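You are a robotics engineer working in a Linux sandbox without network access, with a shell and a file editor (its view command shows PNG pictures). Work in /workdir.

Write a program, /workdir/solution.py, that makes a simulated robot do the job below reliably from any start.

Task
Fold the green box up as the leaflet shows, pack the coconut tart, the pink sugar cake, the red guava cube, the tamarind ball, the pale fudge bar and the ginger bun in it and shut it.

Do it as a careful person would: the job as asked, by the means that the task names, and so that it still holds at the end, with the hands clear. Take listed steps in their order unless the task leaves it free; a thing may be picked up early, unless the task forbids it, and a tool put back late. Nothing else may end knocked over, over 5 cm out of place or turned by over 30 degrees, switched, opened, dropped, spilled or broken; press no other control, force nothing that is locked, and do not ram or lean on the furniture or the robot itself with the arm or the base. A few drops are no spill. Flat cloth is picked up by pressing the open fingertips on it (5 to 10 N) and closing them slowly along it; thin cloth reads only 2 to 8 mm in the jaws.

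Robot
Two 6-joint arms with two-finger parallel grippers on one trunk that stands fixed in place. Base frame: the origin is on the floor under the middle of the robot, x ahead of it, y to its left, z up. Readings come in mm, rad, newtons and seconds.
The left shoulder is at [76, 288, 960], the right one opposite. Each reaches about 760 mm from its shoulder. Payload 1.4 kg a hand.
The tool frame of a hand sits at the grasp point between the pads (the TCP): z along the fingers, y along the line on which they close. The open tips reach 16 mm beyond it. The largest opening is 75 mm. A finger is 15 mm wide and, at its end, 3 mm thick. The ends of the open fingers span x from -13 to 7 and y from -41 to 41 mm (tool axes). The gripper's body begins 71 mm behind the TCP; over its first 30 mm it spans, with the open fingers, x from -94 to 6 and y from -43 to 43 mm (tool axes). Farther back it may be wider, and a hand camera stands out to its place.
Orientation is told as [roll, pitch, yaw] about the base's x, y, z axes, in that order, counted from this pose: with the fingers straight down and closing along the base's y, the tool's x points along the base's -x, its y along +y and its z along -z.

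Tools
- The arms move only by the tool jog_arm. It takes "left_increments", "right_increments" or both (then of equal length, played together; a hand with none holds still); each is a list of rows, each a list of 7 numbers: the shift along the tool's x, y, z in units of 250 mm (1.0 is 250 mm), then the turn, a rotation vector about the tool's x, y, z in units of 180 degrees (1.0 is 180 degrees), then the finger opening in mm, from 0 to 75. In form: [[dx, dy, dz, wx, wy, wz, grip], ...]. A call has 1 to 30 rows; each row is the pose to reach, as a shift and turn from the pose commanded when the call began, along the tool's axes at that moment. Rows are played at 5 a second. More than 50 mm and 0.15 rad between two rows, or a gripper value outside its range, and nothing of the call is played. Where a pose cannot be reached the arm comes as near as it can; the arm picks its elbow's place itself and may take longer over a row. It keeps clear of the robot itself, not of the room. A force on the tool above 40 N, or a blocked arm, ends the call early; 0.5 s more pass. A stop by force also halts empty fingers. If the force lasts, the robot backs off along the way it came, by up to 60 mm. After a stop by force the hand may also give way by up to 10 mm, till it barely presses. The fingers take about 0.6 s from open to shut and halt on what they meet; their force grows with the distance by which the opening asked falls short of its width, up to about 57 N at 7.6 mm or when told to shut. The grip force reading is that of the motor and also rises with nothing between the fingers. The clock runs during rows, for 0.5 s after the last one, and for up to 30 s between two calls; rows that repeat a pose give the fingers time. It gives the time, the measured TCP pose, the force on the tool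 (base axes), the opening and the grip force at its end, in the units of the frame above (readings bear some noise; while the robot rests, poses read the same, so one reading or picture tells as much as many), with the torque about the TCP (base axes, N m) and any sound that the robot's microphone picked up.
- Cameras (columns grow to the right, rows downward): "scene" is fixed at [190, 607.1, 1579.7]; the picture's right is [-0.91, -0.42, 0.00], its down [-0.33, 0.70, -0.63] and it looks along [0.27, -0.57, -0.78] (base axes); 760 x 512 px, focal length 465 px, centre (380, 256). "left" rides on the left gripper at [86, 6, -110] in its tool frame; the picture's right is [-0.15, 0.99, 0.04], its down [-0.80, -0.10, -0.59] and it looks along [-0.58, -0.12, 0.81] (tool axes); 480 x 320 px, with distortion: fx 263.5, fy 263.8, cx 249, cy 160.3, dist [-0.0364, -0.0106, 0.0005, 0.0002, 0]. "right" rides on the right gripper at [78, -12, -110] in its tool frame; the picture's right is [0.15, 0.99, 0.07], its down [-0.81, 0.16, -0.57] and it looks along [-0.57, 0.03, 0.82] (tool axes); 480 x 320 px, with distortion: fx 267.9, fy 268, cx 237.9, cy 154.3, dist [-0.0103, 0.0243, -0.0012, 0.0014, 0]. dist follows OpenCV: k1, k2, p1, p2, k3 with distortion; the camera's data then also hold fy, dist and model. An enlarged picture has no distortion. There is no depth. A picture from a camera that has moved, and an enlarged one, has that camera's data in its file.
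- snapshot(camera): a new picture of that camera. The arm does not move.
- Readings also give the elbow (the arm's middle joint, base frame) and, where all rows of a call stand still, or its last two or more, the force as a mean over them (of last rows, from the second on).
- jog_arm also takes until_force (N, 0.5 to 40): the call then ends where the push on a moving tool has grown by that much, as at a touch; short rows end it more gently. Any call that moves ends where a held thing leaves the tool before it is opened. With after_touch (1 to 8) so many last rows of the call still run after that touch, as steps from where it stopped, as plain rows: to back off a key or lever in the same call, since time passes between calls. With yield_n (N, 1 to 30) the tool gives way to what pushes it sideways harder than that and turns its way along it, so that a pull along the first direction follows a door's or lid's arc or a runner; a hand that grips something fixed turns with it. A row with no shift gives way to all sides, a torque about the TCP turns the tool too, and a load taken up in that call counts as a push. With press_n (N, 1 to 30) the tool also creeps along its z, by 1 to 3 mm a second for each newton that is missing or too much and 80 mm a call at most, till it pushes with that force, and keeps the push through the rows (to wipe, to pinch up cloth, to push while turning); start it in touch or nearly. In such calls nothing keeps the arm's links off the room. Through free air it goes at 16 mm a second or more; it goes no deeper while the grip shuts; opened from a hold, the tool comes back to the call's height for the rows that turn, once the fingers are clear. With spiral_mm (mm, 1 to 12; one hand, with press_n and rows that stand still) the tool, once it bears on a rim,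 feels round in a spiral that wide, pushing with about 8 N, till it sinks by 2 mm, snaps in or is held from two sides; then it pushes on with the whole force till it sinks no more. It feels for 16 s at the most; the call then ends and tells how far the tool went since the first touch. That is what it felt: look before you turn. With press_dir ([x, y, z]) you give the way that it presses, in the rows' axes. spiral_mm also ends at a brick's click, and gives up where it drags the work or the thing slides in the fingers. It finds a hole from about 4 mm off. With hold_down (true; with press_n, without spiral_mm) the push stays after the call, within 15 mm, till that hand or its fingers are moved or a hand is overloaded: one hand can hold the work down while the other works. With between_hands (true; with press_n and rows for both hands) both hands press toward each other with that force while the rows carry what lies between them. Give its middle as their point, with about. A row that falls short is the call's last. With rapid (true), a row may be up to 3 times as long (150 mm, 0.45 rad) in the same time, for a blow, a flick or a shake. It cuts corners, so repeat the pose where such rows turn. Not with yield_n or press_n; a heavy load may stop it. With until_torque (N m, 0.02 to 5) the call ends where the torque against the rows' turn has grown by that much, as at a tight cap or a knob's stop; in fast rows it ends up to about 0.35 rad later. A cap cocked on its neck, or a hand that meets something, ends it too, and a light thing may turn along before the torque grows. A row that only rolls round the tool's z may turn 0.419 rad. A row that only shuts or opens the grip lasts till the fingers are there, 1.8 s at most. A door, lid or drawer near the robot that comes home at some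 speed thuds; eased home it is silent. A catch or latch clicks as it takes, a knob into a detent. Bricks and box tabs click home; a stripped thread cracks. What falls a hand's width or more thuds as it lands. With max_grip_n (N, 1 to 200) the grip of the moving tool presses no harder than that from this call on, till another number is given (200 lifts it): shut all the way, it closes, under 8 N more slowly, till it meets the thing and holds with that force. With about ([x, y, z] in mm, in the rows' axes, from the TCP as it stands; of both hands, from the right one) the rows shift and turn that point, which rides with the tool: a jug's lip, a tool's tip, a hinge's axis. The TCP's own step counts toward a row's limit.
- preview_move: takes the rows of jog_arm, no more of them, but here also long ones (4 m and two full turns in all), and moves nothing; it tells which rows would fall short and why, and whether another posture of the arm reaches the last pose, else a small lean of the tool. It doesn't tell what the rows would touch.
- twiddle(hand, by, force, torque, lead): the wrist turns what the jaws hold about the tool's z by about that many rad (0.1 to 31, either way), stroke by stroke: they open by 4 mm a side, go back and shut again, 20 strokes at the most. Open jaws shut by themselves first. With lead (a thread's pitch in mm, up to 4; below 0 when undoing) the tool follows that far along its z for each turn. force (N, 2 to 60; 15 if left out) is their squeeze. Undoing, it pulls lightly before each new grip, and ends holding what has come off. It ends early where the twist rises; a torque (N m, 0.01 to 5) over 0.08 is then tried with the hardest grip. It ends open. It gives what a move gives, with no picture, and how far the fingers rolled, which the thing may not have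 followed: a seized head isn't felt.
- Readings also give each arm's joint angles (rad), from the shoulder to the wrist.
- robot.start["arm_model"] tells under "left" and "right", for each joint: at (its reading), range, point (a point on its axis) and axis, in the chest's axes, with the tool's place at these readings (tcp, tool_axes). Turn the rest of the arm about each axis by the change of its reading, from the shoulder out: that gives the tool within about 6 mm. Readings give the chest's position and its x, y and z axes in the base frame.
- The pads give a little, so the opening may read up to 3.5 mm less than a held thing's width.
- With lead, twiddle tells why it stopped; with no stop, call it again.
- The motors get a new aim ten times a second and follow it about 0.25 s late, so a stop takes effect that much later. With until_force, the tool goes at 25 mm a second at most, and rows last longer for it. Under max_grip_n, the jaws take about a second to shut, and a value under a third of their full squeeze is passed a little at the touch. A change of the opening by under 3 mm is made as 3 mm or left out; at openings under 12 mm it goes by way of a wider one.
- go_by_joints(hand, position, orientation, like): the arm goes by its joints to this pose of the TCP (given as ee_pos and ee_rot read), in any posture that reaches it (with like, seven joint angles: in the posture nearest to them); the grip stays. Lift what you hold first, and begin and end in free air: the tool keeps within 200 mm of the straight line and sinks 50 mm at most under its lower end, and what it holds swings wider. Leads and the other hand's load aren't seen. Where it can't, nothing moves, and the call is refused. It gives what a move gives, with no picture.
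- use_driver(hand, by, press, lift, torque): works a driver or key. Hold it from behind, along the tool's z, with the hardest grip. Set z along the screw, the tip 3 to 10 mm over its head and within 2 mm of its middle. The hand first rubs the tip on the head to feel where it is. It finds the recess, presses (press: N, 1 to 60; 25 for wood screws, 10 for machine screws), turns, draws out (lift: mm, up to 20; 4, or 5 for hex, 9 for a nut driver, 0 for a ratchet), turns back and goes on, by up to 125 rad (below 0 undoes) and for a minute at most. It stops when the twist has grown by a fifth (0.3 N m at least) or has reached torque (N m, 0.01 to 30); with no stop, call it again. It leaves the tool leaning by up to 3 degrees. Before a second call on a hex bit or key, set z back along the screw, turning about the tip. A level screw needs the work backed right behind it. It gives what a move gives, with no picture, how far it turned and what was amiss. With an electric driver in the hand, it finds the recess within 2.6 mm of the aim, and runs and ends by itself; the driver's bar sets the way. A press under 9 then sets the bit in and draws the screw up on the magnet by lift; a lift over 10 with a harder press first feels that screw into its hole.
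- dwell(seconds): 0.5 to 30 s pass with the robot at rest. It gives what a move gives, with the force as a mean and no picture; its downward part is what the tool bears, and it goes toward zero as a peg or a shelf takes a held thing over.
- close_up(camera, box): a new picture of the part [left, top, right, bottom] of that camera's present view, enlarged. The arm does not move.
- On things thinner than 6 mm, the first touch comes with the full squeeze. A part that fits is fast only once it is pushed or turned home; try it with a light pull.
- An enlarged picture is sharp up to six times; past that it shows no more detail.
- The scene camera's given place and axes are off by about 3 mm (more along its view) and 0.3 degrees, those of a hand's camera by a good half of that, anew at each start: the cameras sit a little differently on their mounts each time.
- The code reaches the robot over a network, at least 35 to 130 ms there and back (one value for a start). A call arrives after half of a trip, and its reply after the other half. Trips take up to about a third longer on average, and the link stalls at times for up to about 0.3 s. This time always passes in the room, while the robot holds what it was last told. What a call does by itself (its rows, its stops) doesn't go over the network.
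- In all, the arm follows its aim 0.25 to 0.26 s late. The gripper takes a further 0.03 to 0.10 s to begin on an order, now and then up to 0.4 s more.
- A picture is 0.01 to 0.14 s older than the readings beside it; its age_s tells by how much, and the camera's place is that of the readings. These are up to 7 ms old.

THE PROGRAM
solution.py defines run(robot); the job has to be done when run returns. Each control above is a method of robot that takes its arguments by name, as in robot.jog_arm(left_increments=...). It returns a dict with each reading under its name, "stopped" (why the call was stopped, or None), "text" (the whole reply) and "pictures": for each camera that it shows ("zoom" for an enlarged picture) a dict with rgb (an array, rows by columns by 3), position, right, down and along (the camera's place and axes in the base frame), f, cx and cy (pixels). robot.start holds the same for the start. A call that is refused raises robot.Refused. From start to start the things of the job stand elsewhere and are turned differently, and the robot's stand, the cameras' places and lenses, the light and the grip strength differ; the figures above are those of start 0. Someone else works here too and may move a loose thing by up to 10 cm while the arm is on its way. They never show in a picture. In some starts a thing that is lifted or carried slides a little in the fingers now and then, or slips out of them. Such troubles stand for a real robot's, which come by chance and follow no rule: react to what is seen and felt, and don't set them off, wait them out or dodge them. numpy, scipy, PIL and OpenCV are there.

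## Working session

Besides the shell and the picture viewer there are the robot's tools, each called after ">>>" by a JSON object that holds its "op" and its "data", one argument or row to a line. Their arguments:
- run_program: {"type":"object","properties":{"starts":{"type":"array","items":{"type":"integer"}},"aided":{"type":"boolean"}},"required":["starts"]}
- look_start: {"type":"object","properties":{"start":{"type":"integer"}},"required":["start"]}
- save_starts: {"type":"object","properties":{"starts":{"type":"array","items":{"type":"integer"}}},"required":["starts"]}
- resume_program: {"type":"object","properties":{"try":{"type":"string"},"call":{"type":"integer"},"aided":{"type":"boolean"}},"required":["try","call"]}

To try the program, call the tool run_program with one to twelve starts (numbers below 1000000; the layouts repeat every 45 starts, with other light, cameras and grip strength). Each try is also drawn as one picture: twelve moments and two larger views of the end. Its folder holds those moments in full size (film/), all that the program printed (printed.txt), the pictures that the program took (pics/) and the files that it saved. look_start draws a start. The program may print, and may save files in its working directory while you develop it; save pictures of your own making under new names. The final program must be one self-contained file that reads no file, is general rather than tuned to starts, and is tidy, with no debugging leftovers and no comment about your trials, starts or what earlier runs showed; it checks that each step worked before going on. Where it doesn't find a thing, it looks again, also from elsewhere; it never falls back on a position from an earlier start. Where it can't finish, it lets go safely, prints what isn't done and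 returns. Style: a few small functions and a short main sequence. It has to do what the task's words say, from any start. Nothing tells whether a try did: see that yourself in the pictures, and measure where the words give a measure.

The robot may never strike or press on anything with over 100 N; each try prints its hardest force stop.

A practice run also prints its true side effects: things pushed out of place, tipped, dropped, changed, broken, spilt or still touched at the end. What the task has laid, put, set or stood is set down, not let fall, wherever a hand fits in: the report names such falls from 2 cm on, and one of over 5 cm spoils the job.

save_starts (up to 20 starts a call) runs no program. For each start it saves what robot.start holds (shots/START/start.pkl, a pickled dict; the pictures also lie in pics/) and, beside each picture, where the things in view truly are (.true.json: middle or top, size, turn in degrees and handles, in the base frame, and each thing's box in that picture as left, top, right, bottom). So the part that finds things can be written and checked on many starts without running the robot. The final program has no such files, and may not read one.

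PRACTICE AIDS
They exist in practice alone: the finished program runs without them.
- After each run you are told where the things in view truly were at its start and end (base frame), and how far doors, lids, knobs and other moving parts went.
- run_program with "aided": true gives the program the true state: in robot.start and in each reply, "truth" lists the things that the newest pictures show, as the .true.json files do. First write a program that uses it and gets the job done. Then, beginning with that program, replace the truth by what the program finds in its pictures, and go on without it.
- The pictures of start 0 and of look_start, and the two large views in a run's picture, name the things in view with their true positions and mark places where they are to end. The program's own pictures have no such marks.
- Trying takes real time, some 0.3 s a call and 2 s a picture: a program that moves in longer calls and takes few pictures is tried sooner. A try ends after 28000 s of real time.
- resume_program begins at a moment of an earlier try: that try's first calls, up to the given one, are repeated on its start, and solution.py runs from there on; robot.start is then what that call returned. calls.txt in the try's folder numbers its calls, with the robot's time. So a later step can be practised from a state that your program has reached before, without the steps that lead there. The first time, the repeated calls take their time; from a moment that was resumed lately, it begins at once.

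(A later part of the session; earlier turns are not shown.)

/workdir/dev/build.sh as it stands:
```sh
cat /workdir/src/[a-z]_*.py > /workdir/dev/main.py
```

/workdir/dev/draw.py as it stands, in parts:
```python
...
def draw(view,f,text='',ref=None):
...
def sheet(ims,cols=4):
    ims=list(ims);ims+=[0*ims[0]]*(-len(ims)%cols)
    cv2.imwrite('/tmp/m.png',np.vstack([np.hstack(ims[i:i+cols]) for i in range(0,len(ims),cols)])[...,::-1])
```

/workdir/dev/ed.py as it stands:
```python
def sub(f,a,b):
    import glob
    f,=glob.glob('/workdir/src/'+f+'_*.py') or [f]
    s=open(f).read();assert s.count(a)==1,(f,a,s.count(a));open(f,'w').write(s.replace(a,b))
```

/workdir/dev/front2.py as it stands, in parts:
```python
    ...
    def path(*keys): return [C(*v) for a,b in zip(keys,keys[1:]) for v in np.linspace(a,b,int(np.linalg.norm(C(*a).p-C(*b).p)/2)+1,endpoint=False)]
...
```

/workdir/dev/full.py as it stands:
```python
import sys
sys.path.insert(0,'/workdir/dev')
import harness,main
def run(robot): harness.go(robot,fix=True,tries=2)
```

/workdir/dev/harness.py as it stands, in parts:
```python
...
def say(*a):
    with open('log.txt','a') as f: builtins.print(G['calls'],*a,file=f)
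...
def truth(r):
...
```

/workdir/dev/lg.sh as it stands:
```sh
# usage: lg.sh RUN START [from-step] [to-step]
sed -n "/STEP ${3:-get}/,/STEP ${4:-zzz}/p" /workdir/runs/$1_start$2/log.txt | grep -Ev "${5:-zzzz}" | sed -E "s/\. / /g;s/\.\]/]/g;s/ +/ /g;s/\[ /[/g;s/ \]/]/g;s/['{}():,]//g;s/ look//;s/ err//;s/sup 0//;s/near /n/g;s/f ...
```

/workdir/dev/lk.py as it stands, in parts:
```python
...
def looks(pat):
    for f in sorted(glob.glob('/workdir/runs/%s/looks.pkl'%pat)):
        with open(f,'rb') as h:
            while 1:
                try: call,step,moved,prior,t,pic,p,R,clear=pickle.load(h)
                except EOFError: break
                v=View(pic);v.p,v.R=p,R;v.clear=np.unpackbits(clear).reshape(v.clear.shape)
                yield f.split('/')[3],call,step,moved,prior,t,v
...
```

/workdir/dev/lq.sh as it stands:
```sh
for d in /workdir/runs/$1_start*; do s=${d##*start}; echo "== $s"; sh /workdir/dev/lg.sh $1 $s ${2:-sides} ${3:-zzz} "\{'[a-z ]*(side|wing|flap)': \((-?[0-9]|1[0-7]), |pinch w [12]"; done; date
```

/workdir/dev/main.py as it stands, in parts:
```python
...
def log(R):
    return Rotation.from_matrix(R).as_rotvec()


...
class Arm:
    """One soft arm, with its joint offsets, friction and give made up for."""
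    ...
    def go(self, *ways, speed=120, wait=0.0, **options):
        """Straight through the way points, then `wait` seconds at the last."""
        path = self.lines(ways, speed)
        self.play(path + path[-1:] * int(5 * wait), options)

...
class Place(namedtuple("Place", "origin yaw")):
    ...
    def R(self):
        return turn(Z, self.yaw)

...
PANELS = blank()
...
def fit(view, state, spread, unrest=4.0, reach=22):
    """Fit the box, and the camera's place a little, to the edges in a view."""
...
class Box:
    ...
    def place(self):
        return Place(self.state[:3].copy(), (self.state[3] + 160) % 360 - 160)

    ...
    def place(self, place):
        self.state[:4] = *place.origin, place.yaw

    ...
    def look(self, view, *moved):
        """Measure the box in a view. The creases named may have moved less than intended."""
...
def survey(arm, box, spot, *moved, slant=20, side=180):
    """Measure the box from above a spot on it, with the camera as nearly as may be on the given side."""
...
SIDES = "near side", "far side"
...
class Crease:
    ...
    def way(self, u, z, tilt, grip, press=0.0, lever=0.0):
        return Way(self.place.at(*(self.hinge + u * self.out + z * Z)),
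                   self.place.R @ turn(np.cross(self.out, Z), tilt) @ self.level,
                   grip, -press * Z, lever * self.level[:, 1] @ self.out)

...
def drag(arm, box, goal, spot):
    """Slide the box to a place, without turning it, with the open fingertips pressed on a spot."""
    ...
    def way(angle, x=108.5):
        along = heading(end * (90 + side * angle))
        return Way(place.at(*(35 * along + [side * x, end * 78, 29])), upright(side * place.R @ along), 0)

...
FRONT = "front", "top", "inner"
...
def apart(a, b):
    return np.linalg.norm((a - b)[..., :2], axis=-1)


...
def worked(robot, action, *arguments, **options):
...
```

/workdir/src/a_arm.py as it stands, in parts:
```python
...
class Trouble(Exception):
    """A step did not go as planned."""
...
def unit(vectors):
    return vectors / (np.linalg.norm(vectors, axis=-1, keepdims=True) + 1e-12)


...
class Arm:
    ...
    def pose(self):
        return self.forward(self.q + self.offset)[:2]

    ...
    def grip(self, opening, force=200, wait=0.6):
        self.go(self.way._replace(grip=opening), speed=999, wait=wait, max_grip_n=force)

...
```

```bash
cd /workdir && python3 - <<'E'
import sys;sys.path.insert(0,'dev')
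from ed import sub
sub('e','''    press = -9 * Z * (rest < 45)
''','''    press = -np.interp(apart(low.p, arm.points[0]), [200, 340], [0, 9]) * Z * (rest < 45)  # a bent arm is stiff
''')
sub('e','''           low._replace(p=0.75 * low.p + 0.25 * held.p, force=0.7 * press), speed=35, max_grip_n=200)
    arm.go(held, speed=999, wait=0.8, max_grip_n=200)
    if not 1 < arm.width < 6.5:''','''           low._replace(force=0.7 * press), speed=35, max_grip_n=200)
    arm.grip(0, wait=0)
    arm.go(held, speed=60, wait=0.6)
    if not 1 < arm.width < 7:''')
sub('f','''def apart(a, b):
    return np.linalg.norm((a - b)[..., :2], axis=-1)


''','')
sub('a','''def rotated(''','''def apart(a, b):
    return np.linalg.norm((a - b)[..., :2], axis=-1)


def rotated(''')
sub('e','''    force = 4 * unit(end.p - begin.p) - 10 * Z
    arm.go(begin._replace(force=force), end._replace(force=force), speed=70, wait=0.4)
''','''    target = arm.pose()[0] + end.p - begin.p
    force = 4 * unit(end.p - begin.p) - 10 * Z
    arm.go(begin._replace(force=force), end._replace(force=force), speed=70, wait=0.4)
    for _ in range(3):
        if apart(arm.pose()[0], target) > 4:
            arm.go(arm.way._replace(p=arm.way.p + (target - arm.pose()[0]) * [1, 1, 0]), speed=70, wait=0.2)
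''')
sub('e','''    box["front"], box["top"], box["inner"], box["near side"], box["far side"] = 90, 81, 98, 90, 90
    survey(left, box, (0, -60), *FRONT, *SIDES)
    if box["front"] < 80 or not right.clicks:
        raise Trouble("the tabs do not hold")
''','''    box["front"], box["top"], box["inner"], box["near side"], box["far side"] = LOCKED
    view = survey(left, box, (0, -60), *FRONT, *SIDES)
    if box["front"] < 80 or not right.clicks:
        raise Trouble("the tabs do not hold")
    box["front"], box["top"], box["inner"], box["near side"], box["far side"] = LOCKED
    box.look(view)
''')
sub('e','''ACROSS = 90, 105, 120
''','''LOCKED = 90, 81, 98, 90, 90
''')
E
grep -n ACROSS src/*.py; sh dev/build.sh; cp dev/full.py solution.py; python3 dev/dry2.py 14 | tr '\n' ' '
```

```text
get_bearings 45 {} sides_up 93 {'z': (24, 'sides_up:832>fold_up:761')} ears_in 46 {'z': (29, 'ears_in:892>hold_down:862'), 'hands': (33, 'ears_in:895>ear_in:880')} front_wall_up 22 {} front_wall_over 35 {'hands': (42, 'front_wall_over:1026>roll_over:999')} back_wall_up 12 {} wings_up 92 {} flap_in 53 {'z': (34, 'flap_in:1082>fold_up:761')} set_down 11 {} pack 111 {} lid_over 9 {} shut 164 {'plate': (3, 'shut:1404>wings_in:1375')} 
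```

>>> {"op": "run_program", "data": {
  "starts": [3,8],
  "aided": true
}}

```text
start 3: the program ran to its end; ended at 928 s after 458 calls; force stops 1, the hardest at 40 N; side effects: none; picture: runs/122_start3/film.png
truly, at the start (base frame, mm): green box middle [376.0, 155.0, 751.0], turned 4.0 degrees; coconut tart middle [526.0, -44.0, 764.0], turned 29.0 degrees; green box inside top [376.0, 157.0, 752.0], turned 4.0 degrees; pink sugar cake middle [627.0, -163.0, 764.0], turned 77.0 degrees; red guava cube middle [493.0, -156.0, 766.0], turned 115.0 degrees; tamarind ball middle [541.0, -110.0, 767.0], turned 178.0 degrees; pale fudge bar middle [462.0, -115.0, 764.0], turned 30.0 degrees; ginger bun middle [564.0, -185.0, 764.0], turned 91.0 degrees; green box left side middle [248.0, 146.0, 751.0], turned to 0.0 degrees (shut 90.0, open 0.0); green box left front ear middle [256.0, 41.0, 751.0], turned to 0.0 degrees (shut 90.0, open 0.0); green box front wall middle [383.0, 52.0, 751.0], turned to -0.0 degrees (shut 90.0, open 0.0); green box wall top middle [385.0, 27.0, 751.0], turned to -0.0 degrees (shut 90.0, open 0.0); green box left back ear middle [241.0, 248.0, 751.0], turned to 0.0 degrees (shut 90.0, open 0.0); green box inner wall middle [387.0, 3.0, 751.0], turned to 0.0 degrees (shut 90.0, open 0.0); green box back wall middle [368.0, 258.0, 751.0], turned to -0.0 degrees (shut 90.0, open 0.0); baking tray middle [535.0, -133.0, 753.0], turned 42.0 degrees
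truly, at the end (base frame, mm): green box middle [394.0, -330.0, 759.0], turned -17.0 degrees; coconut tart middle [526.0, -44.0, 764.0], turned 29.0 degrees; green box inside top [394.0, -329.0, 761.0], turned -17.0 degrees; pink sugar cake middle [627.0, -163.0, 764.0], turned 77.0 degrees; red guava cube middle [498.0, -153.0, 766.0], turned 116.0 degrees; tamarind ball middle [561.0, -101.0, 767.0], turned -176.0 degrees; pale fudge bar middle [462.0, -115.0, 764.0], turned 30.0 degrees; ginger bun middle [569.0, -186.0, 764.0], turned 87.0 degrees; green box inner wall middle [366.0, -422.0, 802.0], turned to 65.0 degrees (shut 90.0, open 0.0); green box left front ear middle [290.0, -383.0, 777.0], turned to 88.1 degrees (shut 90.0, open 0.0); green box wall top middle [361.0, -437.0, 786.0], turned to 31.2 degrees (shut 90.0, open 0.0); green box left side middle [288.0, -300.0, 780.0], turned to 80.2 degrees (shut 90.0, open 0.0); green box front wall middle [366.0, -422.0, 767.0], turned to 52.1 degrees (shut 90.0, open 0.0); green box left back ear middle [334.0, -232.0, 792.0], turned to 88.2 degrees (shut 90.0, open 0.0); green box right front ear middle [446.0, -430.0, 772.0], turned to 88.8 degrees (shut 90.0, open 0.0); green box right side middle [495.0, -363.0, 781.0], turned to 90.3 degrees (shut 90.0, open 0.0)
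truly, parts that move: green box left side turns from 90 (shut) to 0 (open) degrees: 0 at the start, 0 to 134.2 on the way, 80.2 at the end; green box left front ear turns from 90 (shut) to 0 (open) degrees: 0 at the start, -0.7 to 148.6 on the way, 88.1 at the end; green box front wall turns from 90 (shut) to 0 (open) degrees: -0 at the start, -0.8 to 91.2 on the way, 52.1 at the end; green box wall top turns from 90 (shut) to 0 (open) degrees: -0 at the start, -0.1 to 96.8 on the way, 31.2 at the end; green box left back ear turns from 90 (shut) to 0 (open) degrees: 0 at the start, -0.7 to 149.4 on the way, 88.2 at the end; green box inner wall turns from 90 (shut) to 0 (open) degrees: 0 at the start, 0 to 113 on the way, 65 at the end; green box back wall turns from 90 (shut) to 0 (open) degrees: -0 at the start, -1.5 to 12.6 on the way, 1.1 at the end; green box right side turns from 90 (shut) to 0 (open) degrees: 0 at the start, 0 to 152 on the way, 90.3 at the end
FAILED front_wall_over

start 8: the program ran to its end; ended at 1725 s after 850 calls; force stops 0; side effects: sweet tart broken; sweet sugar cake broken; sweet milk fudge broken; sweet tart was dropped, not set down; sweet milk fudge was dropped, not set down; sweet sugar cake was dropped, not set down; picture: runs/122_start8/film.png
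truly, at the start (base frame, mm): green box middle [430.0, 141.0, 749.0], turned -12.0 degrees; coconut tart middle [546.0, -231.0, 761.0], turned -2.0 degrees; green box inside top [430.0, 143.0, 750.0], turned -12.0 degrees; pink sugar cake middle [673.0, -105.0, 763.0], turned -110.0 degrees; red guava cube middle [628.0, -146.0, 764.0], turned -73.0 degrees; tamarind ball middle [654.0, -203.0, 765.0], turned 122.0 degrees; pale fudge bar middle [600.0, -297.0, 763.0], turned 15.0 degrees; ginger bun middle [712.0, -173.0, 763.0], turned -160.0 degrees; green box left front ear middle [283.0, 64.0, 749.0], turned to 0.0 degrees (shut 90.0, open 0.0); green box left side middle [304.0, 168.0, 749.0], turned to 0.0 degrees (shut 90.0, open 0.0); green box wall top middle [403.0, 16.0, 749.0], turned to -0.0 degrees (shut 90.0, open 0.0); green box front wall middle [408.0, 40.0, 749.0], turned to -0.0 degrees (shut 90.0, open 0.0); green box inner wall middle [398.0, -8.0, 749.0], turned to 0.0 degrees (shut 90.0, open 0.0); green box left back ear middle [326.0, 268.0, 749.0], turned to 0.0 degrees (shut 90.0, open 0.0); green box back wall middle [451.0, 242.0, 749.0], turned to -0.0 degrees (shut 90.0, open 0.0); green box right front ear middle [533.0, 12.0, 749.0], turned to 0.0 degrees (shut 90.0, open 0.0)
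truly, at the end (base frame, mm): green box middle [356.0, 164.0, 749.0], turned -1.0 degrees; coconut tart middle [366.0, 209.0, 760.0], turned 67.0 degrees; green box inside top [356.0, 165.0, 750.0], turned -1.0 degrees; pink sugar cake middle [291.0, 185.0, 762.0], turned -37.0 degrees; red guava cube middle [427.0, 223.0, 767.0], turned -32.0 degrees; tamarind ball middle [407.0, 140.0, 764.0], turned -168.0 degrees; pale fudge bar middle [400.0, 186.0, 762.0], turned 54.0 degrees; ginger bun middle [357.0, 150.0, 762.0], turned -116.0 degrees; green box wall top middle [355.0, 85.0, 792.0], turned to 81.2 degrees (shut 90.0, open 0.0); green box left side middle [249.0, 165.0, 770.0], turned to 88.6 degrees (shut 90.0, open 0.0); green box inner wall middle [355.0, 89.0, 772.0], turned to 97.7 degrees (shut 90.0, open 0.0); green box left front ear middle [275.0, 86.0, 771.0], turned to 89.5 degrees (shut 90.0, open 0.0); green box front wall middle [355.0, 82.0, 770.0], turned to 89.4 degrees (shut 90.0, open 0.0); green box left back ear middle [275.0, 244.0, 771.0], turned to 87.6 degrees (shut 90.0, open 0.0); green box back wall middle [358.0, 263.0, 761.0], turned to 35.6 degrees (shut 90.0, open 0.0); green box right side middle [463.0, 162.0, 770.0], turned to 90.3 degrees (shut 90.0, open 0.0)
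truly, parts that move: green box left front ear turns from 90 (shut) to 0 (open) degrees: 0 at the start, -1.7 to 148.5 on the way, 89.5 at the end; green box left side turns from 90 (shut) to 0 (open) degrees: 0 at the start, 0 to 135.6 on the way, 88.6 at the end; green box wall top turns from 90 (shut) to 0 (open) degrees: -0 at the start, -0.1 to 97.2 on the way, 81.2 at the end; green box front wall turns from 90 (shut) to 0 (open) degrees: -0 at the start, -1.9 to 90.9 on the way, 89.4 at the end; green box inner wall turns from 90 (shut) to 0 (open) degrees: 0 at the start, 0 to 110.1 on the way, 97.7 at the end; green box left back ear turns from 90 (shut) to 0 (open) degrees: 0 at the start, -1.8 to 149.4 on the way, 87.6 at the end; green box back wall turns from 90 (shut) to 0 (open) degrees: -0 at the start, -0.8 to 79.6 on the way, 35.6 at the end; green box right front ear turns from 90 (shut) to 0 (open) degrees: 0 at the start, -43 to 150.1 on the way, 89.6 at the end
FAILED pack
```

```bash
cd /workdir && sh dev/lq.sh 122
```

```text
== 3
82 STEP sides_up t 190.5|94 [395 251 4] [2.9 2.8 -0.2] .80  |104 [400 264 4] [1.3 0.1 0.4] .77  |114 [404 273 5] [1.5 0.9 -0.4] .78  |166 [401 273 5] [0.5 0.6 0.4] .66 nside 18 18 |176 catch w 2.8 e [10 0 8]|187 [383 280 0] [-0.8 1.1 0.4] .71 nside 76 75 |193 catch w 2.1 e [-1 1 -0]|204 [382 281 0] [-0.1 1.9 0.3] .70 nside 81 80 |214 [372 280 0] [-0.5 0.1 0.3] .80  |270 [379 280 0] [-0.7 1.2 0.3] .77 fside 19 19 |277 catch w 3.2 e [2 -1 4]|288 [394 282 -1] [1.1 3.1 -0.6] .72 fside 85 83 |293 catch w 2.1 e [4 -1 5]|304 [395 281 -0] [2.2 3.1 -0.5] .66 fside 91 89 ffront ear 0 -23 fback ear 0 -23 |304 FIXED|304 STEP ears_in t 632.2|333 [392 278 -1] [0.3 2.9 -0.6] .80 nfront ear 88 88 nback ear 90 89 |363 [390 272 -0] [-0.9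 -2.3 -0.4] .82 ffront ear -23 89 fback ear -23 89 |363 FIXED|363 STEP front_wall_up t 774.2|385 follow w 0.0 e [-4 1 2] f [0 3 1]|394 [387 249 0] [1.2 2.6 0] .72 front 34 34 |394 STEP front_wall_over t 823.9|422 follow w 40.5 e [-1 -3 -11] f [-0 5 -7]|429 !! front_wall_over stopped in row 14 right hand the force on the tool passed its limit at 40 N |436 !! release the left hand cannot reach its work|440 [385 168 0] [6 500.7 17] .00 base 0 19 front 52 82 top 55 55 inner 55 79 back 0 -20 nside 80 89 NOLOOK|440 FIXED|446 pinch w 40.7 e [-0 0 1]|446 !! front_wall_over the fingers missed the card|451 !! survey the left hand cannot reach its work|453 [379 -333 -17] [-16.2 -4.8 0] .25 base 19 6 front 82 52 top 55 31 inner 79 65 nside 89 80 NOLOOK|453 FIXED|453 !! survey the left hand cannot reach its work|456 [395 -328 -17] [0 0 0] .44  NOLOOK|456 FIXED|456 !! survey the left hand cannot reach its work|458 [395 -328 -17] [0 0 0] .40  NOLOOK|458 FIXED|
== 8
86 STEP sides_up t 203.5|128 [431 146 348] [5.3 2.6 0.5] .80 nside 19 19 |135 catch w 4.1 e [8 -1 8]|145 [384 278 1] [-0.2 0.4 0.6] .79 nside 76 76 |150 catch w 2.0 e [1 -0 1]|161 [384 282 1] [0.7 0.7 0.5] .75 nside 81 81 |171 [370 282 0] [-2.8 -0.2 0.2] .82  |230 catch w 2.0 e [1 -1 9]|241 [395 281 -0] [-0.3 2.6 0.7] .80 fside 85 85 ffront ear 0 -5 fback ear 0 -5 |247 catch w 2.0 e [3 -1 4]|258 [394 280 -1] [0.2 1.8 0.4] .76 fside 89 88 ffront ear 0 -22 fback ear 0 -22 |258 FIXED|258 STEP ears_in t 585.6|286 [393 277 -1] [-0.1 1.7 -0.4] .81 nfront ear 88 88 nback ear 89 89 |315 [391 275 -1] [-1.4 -2.2 -0] .79 ffront ear -22 89 fback ear -22 86 |315 FIXED|315 STEP front_wall_up t 729.8|333 follow w 0.0 e [-0 -2 -0] f [0 3 0]|342 [386 246 -0] [3.8 2.2 -0.4] .80 front 32 32 |342 STEP front_wall_over t 776.5|367 follow w 39.4 e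 [-1 -4 -7] f [1 4 -5]|379 heard click click|387 [377 164 -0] [-5.4 -5.9 -0.2] .91 front 96 89 top 80 81 inner 98 98 nside 87 89 fside 90 90 |387 [384 168 -0] [0.7 -2.1 -0.3] .91  |387 STEP back_wall_up t 856.5|391 pinch w 8.8 e [-1 -1 0]|401 [392 168 -1] [4.9 -1 0.4] .69 base 43 46 |401 STEP wings_up t 887.4|433 [390 173 -1] [-0 1.5 0.6] .80 fwing 21 21 |439 catch w 2.0 e [-3 1 1]|450 [423 172 1] [3.1 -1.1 0.8] .76 fwing 53 53 |472 [416 174 0] [3.1 -0.3 0.3] .85 nwing 18 18 |481 [414 174 0] [3.2 -1.1 0.1] .85 nwing 24 23 |488 catch w 5.8 e [6 2 6]|499 [399 174 -1] [-2.1 -1.4 0.3] .81 nwing 43 41 |506 catch w 2.0 e [6 2 4]|517 [391 173 -1] [-1.6 -1.1 0.3] .82 nwing 54 54 |517 STEP flap_in t 1137.6|548 [390 182 -1] [-1.5 1.3 -0] .74 flap 20 19 |553 catch w 2.7 e [-5 -3 5]|565 [384 171 -1] [-0.4 2.4 0.4] .76 flap 81 82 |574 [385 174 -0] [0.2 3.5 0.6] .43 flap 97 97 |574 STEP set_down t 1265.9|586 [366 169 0] [-0.2 1.6 0.1] .73 back 37 36 |586 STEP pack t 1287.1|589 [363 169 1] [-3.2 1 0.8] .57  |590 in 0|605 pick coco 1 coco [1 -1] 0 array[-0. 2] tilt 27 w 35.7|616 [362 168 0] [-3.8 0.9 0.4] .56  |617 in 1|631 pick pale 1 pale [2 -2] 1 array[2. 5] tilt 24 w 21.8|649 [362 167 0] [-4 0.2 0.3] .55 fback ear 81 86 |650 in 1|663 pick red 1 red [3 -1] 0 array[-0. -1] tilt 27 w 33.0|681 [362 167 0] [-3.3 0.4 0.3] .54 fback ear 81 86 |682 in 2|696 pick pink 1 pink [-6 -4] 0 array[10. -0] tilt 45 w 35.7|710 [359 168 0] [-2.9 0 0.3] .57 fback ear 81 86 |711 in 3|722 pick tama 1 tama [2 -1] None tilt None w 75.1|725 [358 168 0] [-3.9 0.5 0.2] .55 fback ear 81 86 |726 in 3|741 pick tama 1 tama [0 -2] 1 array[4. -2] tilt 33 w 31.6|756 [358 168 0] [-4 0.2 0.2] .53 fback ear 80 86 |757 in 4|778 pick ging 1 ging [-7 -4] 0 array[4. 1] tilt 42 w 37.1|789 [358 166 -0] [-3.3 -0.1 0.6] .55 fback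 ear 80 86 |790 in 5 co 12 45 t180 pi -61 20 t0 re 73 59 t90 ta 54 -23 t0 pa 47 22 t0 gi 4 -13 t0|811 !! pack only 5 sweets are seen in the box|818 [365 166 -1] [3.7 0.6 0.3] .62  |821 [359 165 -0] [-1.5 -0.8 0.7] .56 fback ear 80 86 |822 in 5 co 11 45 t180 pi -63 21 t0 re 72 60 t90 ta 52 -22 t0 pa 45 23 t0 gi 2 -13 t0|843 !! pack only 5 sweets are seen in the box|850 [358 166 -0] [-2.8 0.1 0.5] .72  |
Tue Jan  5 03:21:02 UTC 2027
```

```bash
cd /workdir && cat runs/122_start8/printed.txt | tail -5; awk '$1>=590 && $1<=682' runs/122_start8/calls.txt | awk '{printf "%s:%s:%s ",$1,$2,substr($4,1,3)}'; ls runs/122_start8/pics/*.png | xargs -n1 basename | awk -F_ '$1>650' | tr '\n' ' ' | sed 's/.png//g'; grep -c heard runs/122_start8/log.txt
```

```text
FAILED pack
590:1298.0:jog 591:1300.1:jog 592:1300.2:sna 593:1301.6:jog 594:1301.7:sna 595:1303.4:jog 596:1303.5:sna 597:1306.2:jog 598:1308.0:jog 599:1308.1:sna 600:1309.5:jog 601:1311.1:jog 602:1312.1:jog 603:1314.3:jog 604:1315.3:jog 605:1316.3:jog 606:1318.0:jog 607:1321.9:jog 608:1323.5:jog 609:1324.5:jog 610:1326.1:jog 611:1327.6:jog 612:1329.9:jog 613:1331.2:jog 614:1335.5:jog 615:1340.9:jog 616:1341.0:sna 617:1346.6:jog 618:1348.9:jog 619:1349.0:sna 620:1350.6:jog 621:1350.7:sna 622:1352.9:jog 623:1353.0:sna 624:1355.6:jog 625:1357.2:jog 626:1357.3:sna 627:1358.8:jog 628:1360.4:jog 629:1362.7:jog 630:1364.5:jog 631:1365.6:jog 632:1367.5:jog 633:1371.8:jog 634:1373.4:jog 635:1374.6:jog 636:1375.6:jog 637:1376.6:jog 638:1377.8:jog 639:1379.4:jog 640:1380.5:jog 641:1381.5:jog 642:1382.5:jog 643:1383.5:jog 644:1385.4:jog 645:1387.6:jog 646:1389.0:jog 647:1393.2:jog 648:1398.7:jog 649:1398.8:sna 650:1404.4:jog 651:1406.5:jog 652:1406.6:sna 653:1408.0:jog 654:1408.1:sna 655:1410.0:jog 656:1410.1:sna 657:1413.0:jog 658:1414.7:jog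 659:1414.8:sna 660:1416.2:jog 661:1417.8:jog 662:1420.6:jog 663:1421.6:jog 664:1423.3:jog 665:1426.5:jog 666:1428.2:jog 667:1429.2:jog 668:1430.7:jog 669:1431.7:jog 670:1432.8:jog 671:1434.6:jog 672:1435.6:jog 673:1436.6:jog 674:1437.6:jog 675:1438.6:jog 676:1440.1:jog 677:1441.9:jog 678:1443.2:jog 679:1447.4:jog 680:1452.9:jog 681:1453.0:sna 682:1458.6:jog 652_right 655_right 673_left 676_right 678_right 680_right 683_right 707_left 710_right 712_right 714_right 717_right 739_left 742_right 744_right 746_right 749_right 769_left 772_right 774_right 776_right 778_right 781_right 784_left 787_right 789_right 791_right 793_right 796_right 816_left 819_right 821_right 823_right 825_right 828_right 850_left 853_right 855_right 857_right 859_right 861_right 863_right 865_right 867_right 869_scene 870_zoom 872_right 879_left 882_left 885_right 887_right 889_right 891_right 893_right 895_right 897_right 899_right 901_scene 902_zoom 904_right 911_left 1
```

```bash
cd /workdir && cat > dev/pm.py <<'E'
# pm.py RUN_startS cols width n1 n2 ...
import sys,glob,cv2,numpy as np
cols,w=int(sys.argv[2]),int(sys.argv[3]);ims=[]
for n in sys.argv[4:]:
    f=glob.glob(f'/workdir/runs/{sys.argv[1]}/pics/{int(n):03d}_*.png')[0]
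    im=cv2.resize((255*(cv2.imread(f)/255.)**.7).astype(np.uint8),(w,w*2//3),interpolation=cv2.INTER_AREA);cv2.putText(im,n,(3,14),0,.5,(0,0,255),1);ims.append(im)
while len(ims)%cols: ims.append(ims[0]*0)
cv2.imwrite('/tmp/m.png',np.vstack([np.hstack(ims[i:i+cols]) for i in range(0,len(ims),cols)]))
E
python3 dev/pm.py 122_start8 3 480 655 673 683 707 717 850
```

```text
(no output)
```

View /tmp/m.png

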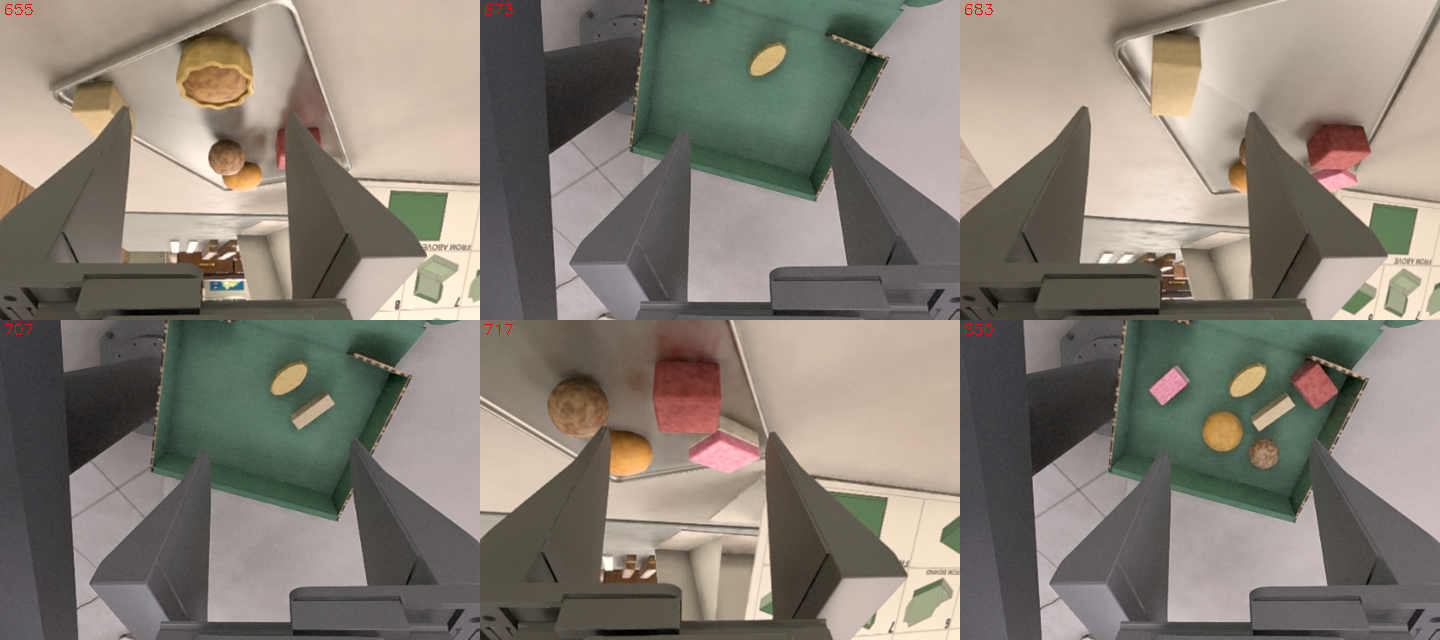

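```bash
cd /workdir && cat dev/showlook.py dev/lk.py dev/draw.py | head -70
```

```text
# usage: showlook.py RUNPAT call...
from lk import *
from draw import *
ims=[]
for run,call,step,moved,prior,t,v in looks(sys.argv[1]):
    if str(call) in sys.argv[2:]:
        T=prior-np.nan_to_num(diff(prior,t))
        loose=np.r_[[False]*4,[n in moved for n in PANELS]]
        sp=np.where(loose,12,np.r_[10,10,0,4,0.3+1.5*(np.abs(prior[4:])>5)])
        print(call,'prior',diff(prior,T))
        for n,g in(('prior',prior),('true',T)):
            f=fit(v,g,sp);print(n,diff(f.state,T),f.shake,round(f.support,2));ims.append(draw(v,f,n,T))
sheet(ims,2)
import sys;sys.path.insert(0,'/workdir/dev')
import main,pickle,glob
from main import *
cv2.setNumThreads(1)
np.set_printoptions(linewidth=200,suppress=True,precision=1)
def looks(pat):
    for f in sorted(glob.glob('/workdir/runs/%s/looks.pkl'%pat)):
        with open(f,'rb') as h:
            while 1:
                try: call,step,moved,prior,t,pic,p,R,clear=pickle.load(h)
                except EOFError: break
                v=View(pic);v.p,v.R=p,R;v.clear=np.unpackbits(clear).reshape(v.clear.shape)
                yield f.split('/')[3],call,step,moved,prior,t,v
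def diff(a,t):
    d=a-t;d[3]=(d[3]+90)%180-90;return d
from main import *
def draw(view,f,text='',ref=None):
    v=copy.copy(view);v.p,v.R=view.p+f.shake[:3],exp(f.shake[3:]/200)@view.R
    im=v.rgb.copy() if v.rgb.dtype==np.uint8 else np.uint8(np.clip(v.rgb*170,0,255))
    im[v.clear==0]//=2
    if ref is not None:
        for R,o,p in zip(*frames(ref),PANELS.values()):
            P=p.outline@R[:,:2].T+o
            if ((P-v.p)@v.R[:,2]).min()>20: cv2.polylines(im,[np.int32(v.project(P))],True,(80,80,255),1)
    o,l,px,lv=borders(v,f.state);m,fd=edges(v,px,lv,3)
    for p,ok in zip(px,fd&(abs(m)<1.6)): cv2.circle(im,tuple(np.int32(p+.5)),1,(255,255,0) if ok else(255,0,0),-1)
    im=cv2.resize(im,(480,320));cv2.putText(im,text+' %.2f'%f.support,(5,310),0,.5,(255,255,255),1)
    return im
def sheet(ims,cols=4):
    ims=list(ims);ims+=[0*ims[0]]*(-len(ims)%cols)
    cv2.imwrite('/tmp/m.png',np.vstack([np.hstack(ims[i:i+cols]) for i in range(0,len(ims),cols)])[...,::-1])
```

```bash
cd /workdir/dev && cat > t10.py <<'E'
from lk import *
from draw import *
ims=[]
for run,call,step,moved,prior,t,v in looks('122_*'):
    if (run[-1],call) in(('3',363),('8',315)):
        loose=np.r_[[False]*4,[n in moved for n in PANELS]]
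        sp=np.where(loose,12,np.r_[10,10,0,4,0.3+1.5*(np.abs(prior[4:])>5)])
        for a in 88,32,0,-23:
            g=np.where(loose,a,prior);f=fit(v,g,sp);print(a,f.state[loose],round(f.support,2),(f.state-g)[:4],round(np.linalg.norm((f.state-g)/np.maximum(sp,1)),1))
            if a in(88,-23): ims.append(draw(v,f,str(a)))
sheet(ims,2)
E
python3 t10.py
```

```text
88 [89.2 86.4] 0.77 [-1.1 -6.1  0.   0.2] 1.0
32 [32.  32.9] 0.8 [-1.4 -6.6  0.   0.2] 1.0
0 [0. 0.] 0.8 [-1.5 -4.6  0.   0.1] 0.9
-23 [-23. -23.] 0.82 [-1.2 -6.2  0.   0.2] 1.0
88 [88.8 85.2] 0.77 [-3.2 -2.4  0.   0.4] 0.9
32 [32. 32.] 0.77 [-2.2 -2.9  0.   0.4] 0.8
0 [-0. -0.] 0.81 [-2.2 -2.9  0.   0.4] 0.8
-23 [-23. -23.] 0.79 [-2.2 -2.9  0.   0.4] 0.8
```

View /tmp/m.png

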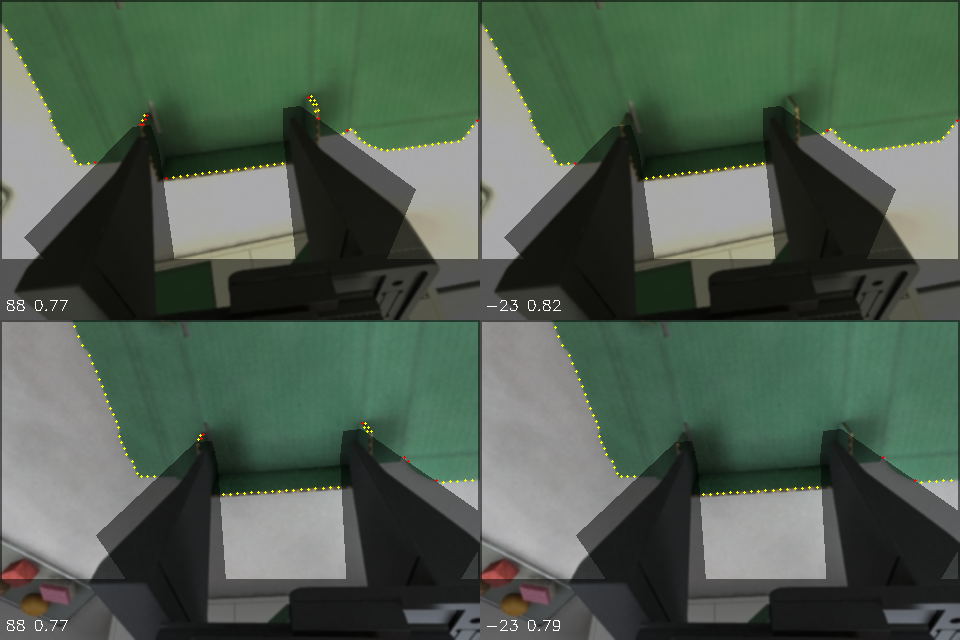

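```bash
cd /workdir && python3 - <<'E'
import sys;sys.path.insert(0,'dev')
from ed import sub
sub('e','survey(left, box, (side * 40, 0), *ears)','survey(left, box, (35 + side * 85, 0), *ears)')
sub('d','0.015 * (guess','0.025 * (guess')
sub('f','''    right.grip(right.width + 9)
''','''    right.grip(right.width + 9, GENTLE)
''')
sub('f','right.grip(0, 3, 1.4)','right.grip(0, GENTLE, 1.4)')
sub('f','right.grip(0, 3, 0.2)','right.grip(0, GENTLE, 0.2)')
sub('f','right.grip(75, wait=0)','right.grip(75, GENTLE, 0)')
sub('f','FLOOR = 3.5\n','FLOOR, GENTLE = 3.5, 3\n')
sub('e','''    right.go(right.way._replace(force=0 * Z), way(-4, 12, -3, 0, 0), way(-4, 12, -3, 0, 8), speed=50, wait=1)
''','''    z = right.pose()[0][2] - box.place.origin[2] - 2
    right.go(right.way._replace(force=0 * Z), way(-4, z, -3, 0, 0), way(-4, z, -3, 0, 8), speed=50, wait=1)
''')
sub('a','''                if self.taken_at or not snap:
''','''                if "passed its limit" in (reply["stopped"] or "") and path[-1][1].force.any():
                    return  # it was meant to press
                if self.taken_at or not snap:
''')
sub('z','worked(box.robot, release, arm, max(arm.width + 5, 40))','worked(box.robot, release, arm, 72)')
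E
sh dev/build.sh; cat > solution.py <<'E'
import sys
sys.path.insert(0,'/workdir/dev')
import harness,main
from main import *
from harness import say,truth
I=lambda v:' '.join('%.0f'%x for x in v)
def test(L,R,box):
    _go=Arm.go
    def go(s,*a,**k):
        _go(s,*a,**k);f=sys._getframe(1).f_code.co_name;g=sys._getframe(2).f_code.co_name
        if f in('drag','hold_down'):
            t=truth(s.robot.snapshot(camera='left'));say(f,'tip',I(s.pose()[0]),'rel',I(s.pose()[0][:2]-t[:2]),'F',I(s.reply['left_force']),'rot',I(np.degrees(log(s.pose()[1]@s.way.R.T))))
        if s is R and(f in('put','transfer') or f=='grip'): say(f,g,s.width,s.squeeze,'e',I(s.pose()[0]-s.way.p))
    Arm.go=go
    drag(L,box,box.place.moved(365,200),(0,200));survey(L,box,(0,20))
def run(robot): harness.go(robot,'x',at=149,steps=[test,pack],fix=True,tries=1)
E
```

```text
(no output)
```

>>> {"op": "resume_program", "data": {
  "try": "119_start3",
  "call": 149,
  "aided": true
}}

```text
start 3: the program ran to its end; ended at 744 s after 281 calls; force stops 0; side effects: none; picture: runs/123_start3/film.png
truly, at the start (base frame, mm): green box middle [376.0, 155.0, 751.0], turned 4.0 degrees; coconut tart middle [526.0, -44.0, 764.0], turned 29.0 degrees; green box inside top [376.0, 157.0, 752.0], turned 4.0 degrees; pink sugar cake middle [627.0, -163.0, 764.0], turned 77.0 degrees; red guava cube middle [493.0, -156.0, 766.0], turned 115.0 degrees; tamarind ball middle [541.0, -110.0, 767.0], turned 178.0 degrees; pale fudge bar middle [462.0, -115.0, 764.0], turned 30.0 degrees; ginger bun middle [564.0, -185.0, 764.0], turned 91.0 degrees; green box left side middle [248.0, 146.0, 751.0], turned to 0.0 degrees (shut 90.0, open 0.0); green box left front ear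 middle [256.0, 41.0, 751.0], turned to 0.0 degrees (shut 90.0, open 0.0); green box front wall middle [383.0, 52.0, 751.0], turned to -0.0 degrees (shut 90.0, open 0.0); green box wall top middle [385.0, 27.0, 751.0], turned to -0.0 degrees (shut 90.0, open 0.0); green box left back ear middle [241.0, 248.0, 751.0], turned to 0.0 degrees (shut 90.0, open 0.0); green box inner wall middle [387.0, 3.0, 751.0], turned to 0.0 degrees (shut 90.0, open 0.0); green box back wall middle [368.0, 258.0, 751.0], turned to -0.0 degrees (shut 90.0, open 0.0); baking tray middle [535.0, -133.0, 753.0], turned 42.0 degrees
truly, at the end (base frame, mm): green box middle [373.0, 220.0, 751.0], turned 4.0 degrees; coconut tart middle [368.0, 253.0, 763.0], turned 61.0 degrees; green box inside top [373.0, 222.0, 752.0], turned 4.0 degrees; pink sugar cake middle [374.0, 203.0, 763.0], turned 148.0 degrees; red guava cube middle [315.0, 256.0, 765.0], turned -123.0 degrees; tamarind ball middle [422.0, 258.0, 766.0], turned -146.0 degrees; pale fudge bar middle [428.0, 201.0, 763.0], turned 54.0 degrees; ginger bun middle [434.0, 212.0, 785.0], turned 129.0 degrees; green box left side middle [246.0, 211.0, 758.0], turned to 17.6 degrees (shut 90.0, open 0.0); green box front wall middle [380.0, 117.0, 751.0], turned to 0.0 degrees (shut 90.0, open 0.0); green box back wall middle [366.0, 323.0, 751.0], turned to 0.0 degrees (shut 90.0, open 0.0); green box wall top middle [382.0, 92.0, 751.0], turned to 0.0 degrees (shut 90.0, open 0.0); green box left front ear middle [253.0, 106.0, 758.0], turned to 0.0 degrees (shut 90.0, open 0.0); green box left back ear middle [239.0, 313.0, 757.0], turned to 0.0 degrees (shut 90.0, open 0.0); green box inner wall middle [383.0, 68.0, 751.0],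 turned to -0.0 degrees (shut 90.0, open 0.0); green box right side middle [501.0, 229.0, 751.0], turned to 0.0 degrees (shut 90.0, open 0.0)
truly, parts that move: green box left side turns from 90 (shut) to 0 (open) degrees: 0 at the start, 0 to 17.6 on the way, 17.6 at the end; green box left front ear turns from 90 (shut) to 0 (open) degrees: 0 at the start, 0 to 0 on the way, 0 at the end; green box front wall turns from 90 (shut) to 0 (open) degrees: -0 at the start, -0 to -0 on the way, 0 at the end; green box wall top turns from 90 (shut) to 0 (open) degrees: -0 at the start, -0 to -0 on the way, 0 at the end; green box left back ear turns from 90 (shut) to 0 (open) degrees: 0 at the start, 0 to 0 on the way, 0 at the end; green box inner wall turns from 90 (shut) to 0 (open) degrees: 0 at the start, 0 to 0 on the way, -0 at the end; green box back wall turns from 90 (shut) to 0 (open) degrees: -0 at the start, -0 to -0 on the way, 0 at the end; green box left lid wing turns from 90 (shut) to 0 (open) degrees: 0.1 at the start, 0.1 to 0.1 on the way, 0.1 at the end
FAILED pack
```

```bash
cd /workdir && sh dev/lg.sh 123 3 test
```

```text
149 STEP test t 323.8|153 hold_down tip 379 473 751 rel -15 199 F 1 0 14 rot -0 0 0|155 drag tip 360 401 751 rel -19 173 F 7 6 11 rot -0 -2 -1|157 drag tip 358 398 751 rel -20 173 F 7 6 10 rot -0 -4 -0|159 drag tip 356 397 751 rel -20 172 F 8 5 9 rot -0 -4 -0|161 drag tip 353 397 751 rel -22 173 F 7 2 8 rot -0 -5 -0|163 drag tip 354 399 803 rel -21 176 F -1 0 -4 rot 0 -0 -0|165 [375 224 4] [-0.1 0.6 -0.2] .75  |165 STEP pack t 340.7|168 [374 225 4] [-1.4 0.9 0.1] .88  |169 in 0|182 grip pick 32.2 6.1 e -0 1 0|183 grip pick 32.2 6.4 e 0 1 1|183 pick tama 1 tama [2 -2] 1 array[1. 2] tilt 36 w 32.2|184 transfer fetch 32.2 6.4 e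 2 2 -2|191 grip put 41.4 0.1 e 1 0 0|192 put transfer 14.3 0.2 e -1 -3 -8|193 grip transfer 74.8 0.1 e -1 -3 -6|196 [375 225 4] [0.4 1.6 0.1] .88  |197 in 1|210 grip pick 40.7 13.0 e 0 -0 -1|211 grip pick 37.7 5.0 e 1 1 0|212 grip pick 37.7 5.1 e 1 -0 0|212 pick coco 1 coco [4 3] 0 array[-4. -4] tilt 30 w 37.7|213 transfer fetch 37.7 4.3 e 2 2 -3|217 grip put 46.7 0.1 e 2 2 3|218 put transfer 32.0 0.0 e 1 2 -3|219 grip transfer 75.0 0.0 e -0 0 -2|222 [374 225 4] [-0.2 1.8 0.2] .89  |223 in 2|236 pick red 1 red [2 2] 0 array[60. -31] tilt None w 75.0|239 [374 225 4] [0.1 1.6 0.1] .87  |240 in 2|256 grip pick 29.9 19.4 e 1 1 0|257 grip pick 31.1 6.7 e -1 0 -1|257 pick red 1 red [3 1] 0 array[59. -28] tilt 24 w 31.1|258 transfer fetch 31.1 6.4 e 3 -1 -3|269 grip put 40.0 0.0 e 0 0 -0|270 put transfer 25.1 0.0 e 5 0 -9|271 grip transfer 75.0 0.0 e 2 -2 -7|274 [374 225 4] [0.1 2.4 0.2] .85  |275 in 3|286 grip pick 26.9 4.5 e 1 1 1|287 grip pick 26.9 4.2 e 0 1 1|287 pick pale 1 pale [-0 1] 0 array[-1. 0] tilt 27 w 26.9|288 transfer fetch 26.9 3.5 e 2 1 -2|292 grip put 35.9 0.1 e 3 4 6|293 put transfer 20.7 0.0 e 2 3 -3|294 grip transfer 75.0 0.0 e -0 -0 -5|297 [374 225 4] [-0.7 2 0.2] .89  |298 in 3|313 grip pick 42.1 3.1 e 0 2 1|314 grip pick 42.1 2.7 e 0 0 1|314 pick ging 1 ging [0 -4] 1 array[-3. 2] tilt 27 w 42.1|315 transfer fetch 42.1 2.9 e -0 -1 -3|323 grip put 51.1 0.0 e 0 2 -0|324 put transfer 36.1 0.1 e 0 2 -7|325 grip transfer 75.0 0.0 e -1 -0 -7|328 [374 224 4] [-0.7 1.8 0.1] .87  |329 in 4|342 grip pick 38.9 3.4 e -0 -1 -1|343 grip pick 38.9 3.2 e 0 0 -1|343 pick pink 1 pink [-2 -2] 1 array[2. 2] tilt 21 w 38.9|344 transfer fetch 38.9 3.3 e 6 -1 -1|349 grip put 47.8 0.1 e 1 3 1|350 put transfer 20.0 0.0 e -0 1 -3|351 grip transfer 75.0 0.1 e 0 0 -3|354 [373 224 4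] [-1.2 1.4 0.1] .89  |355 in 4|426 !! pack only 4 sweets are seen in the box|430 [375 223 4] [0.4 0 0.4] .78  |
```

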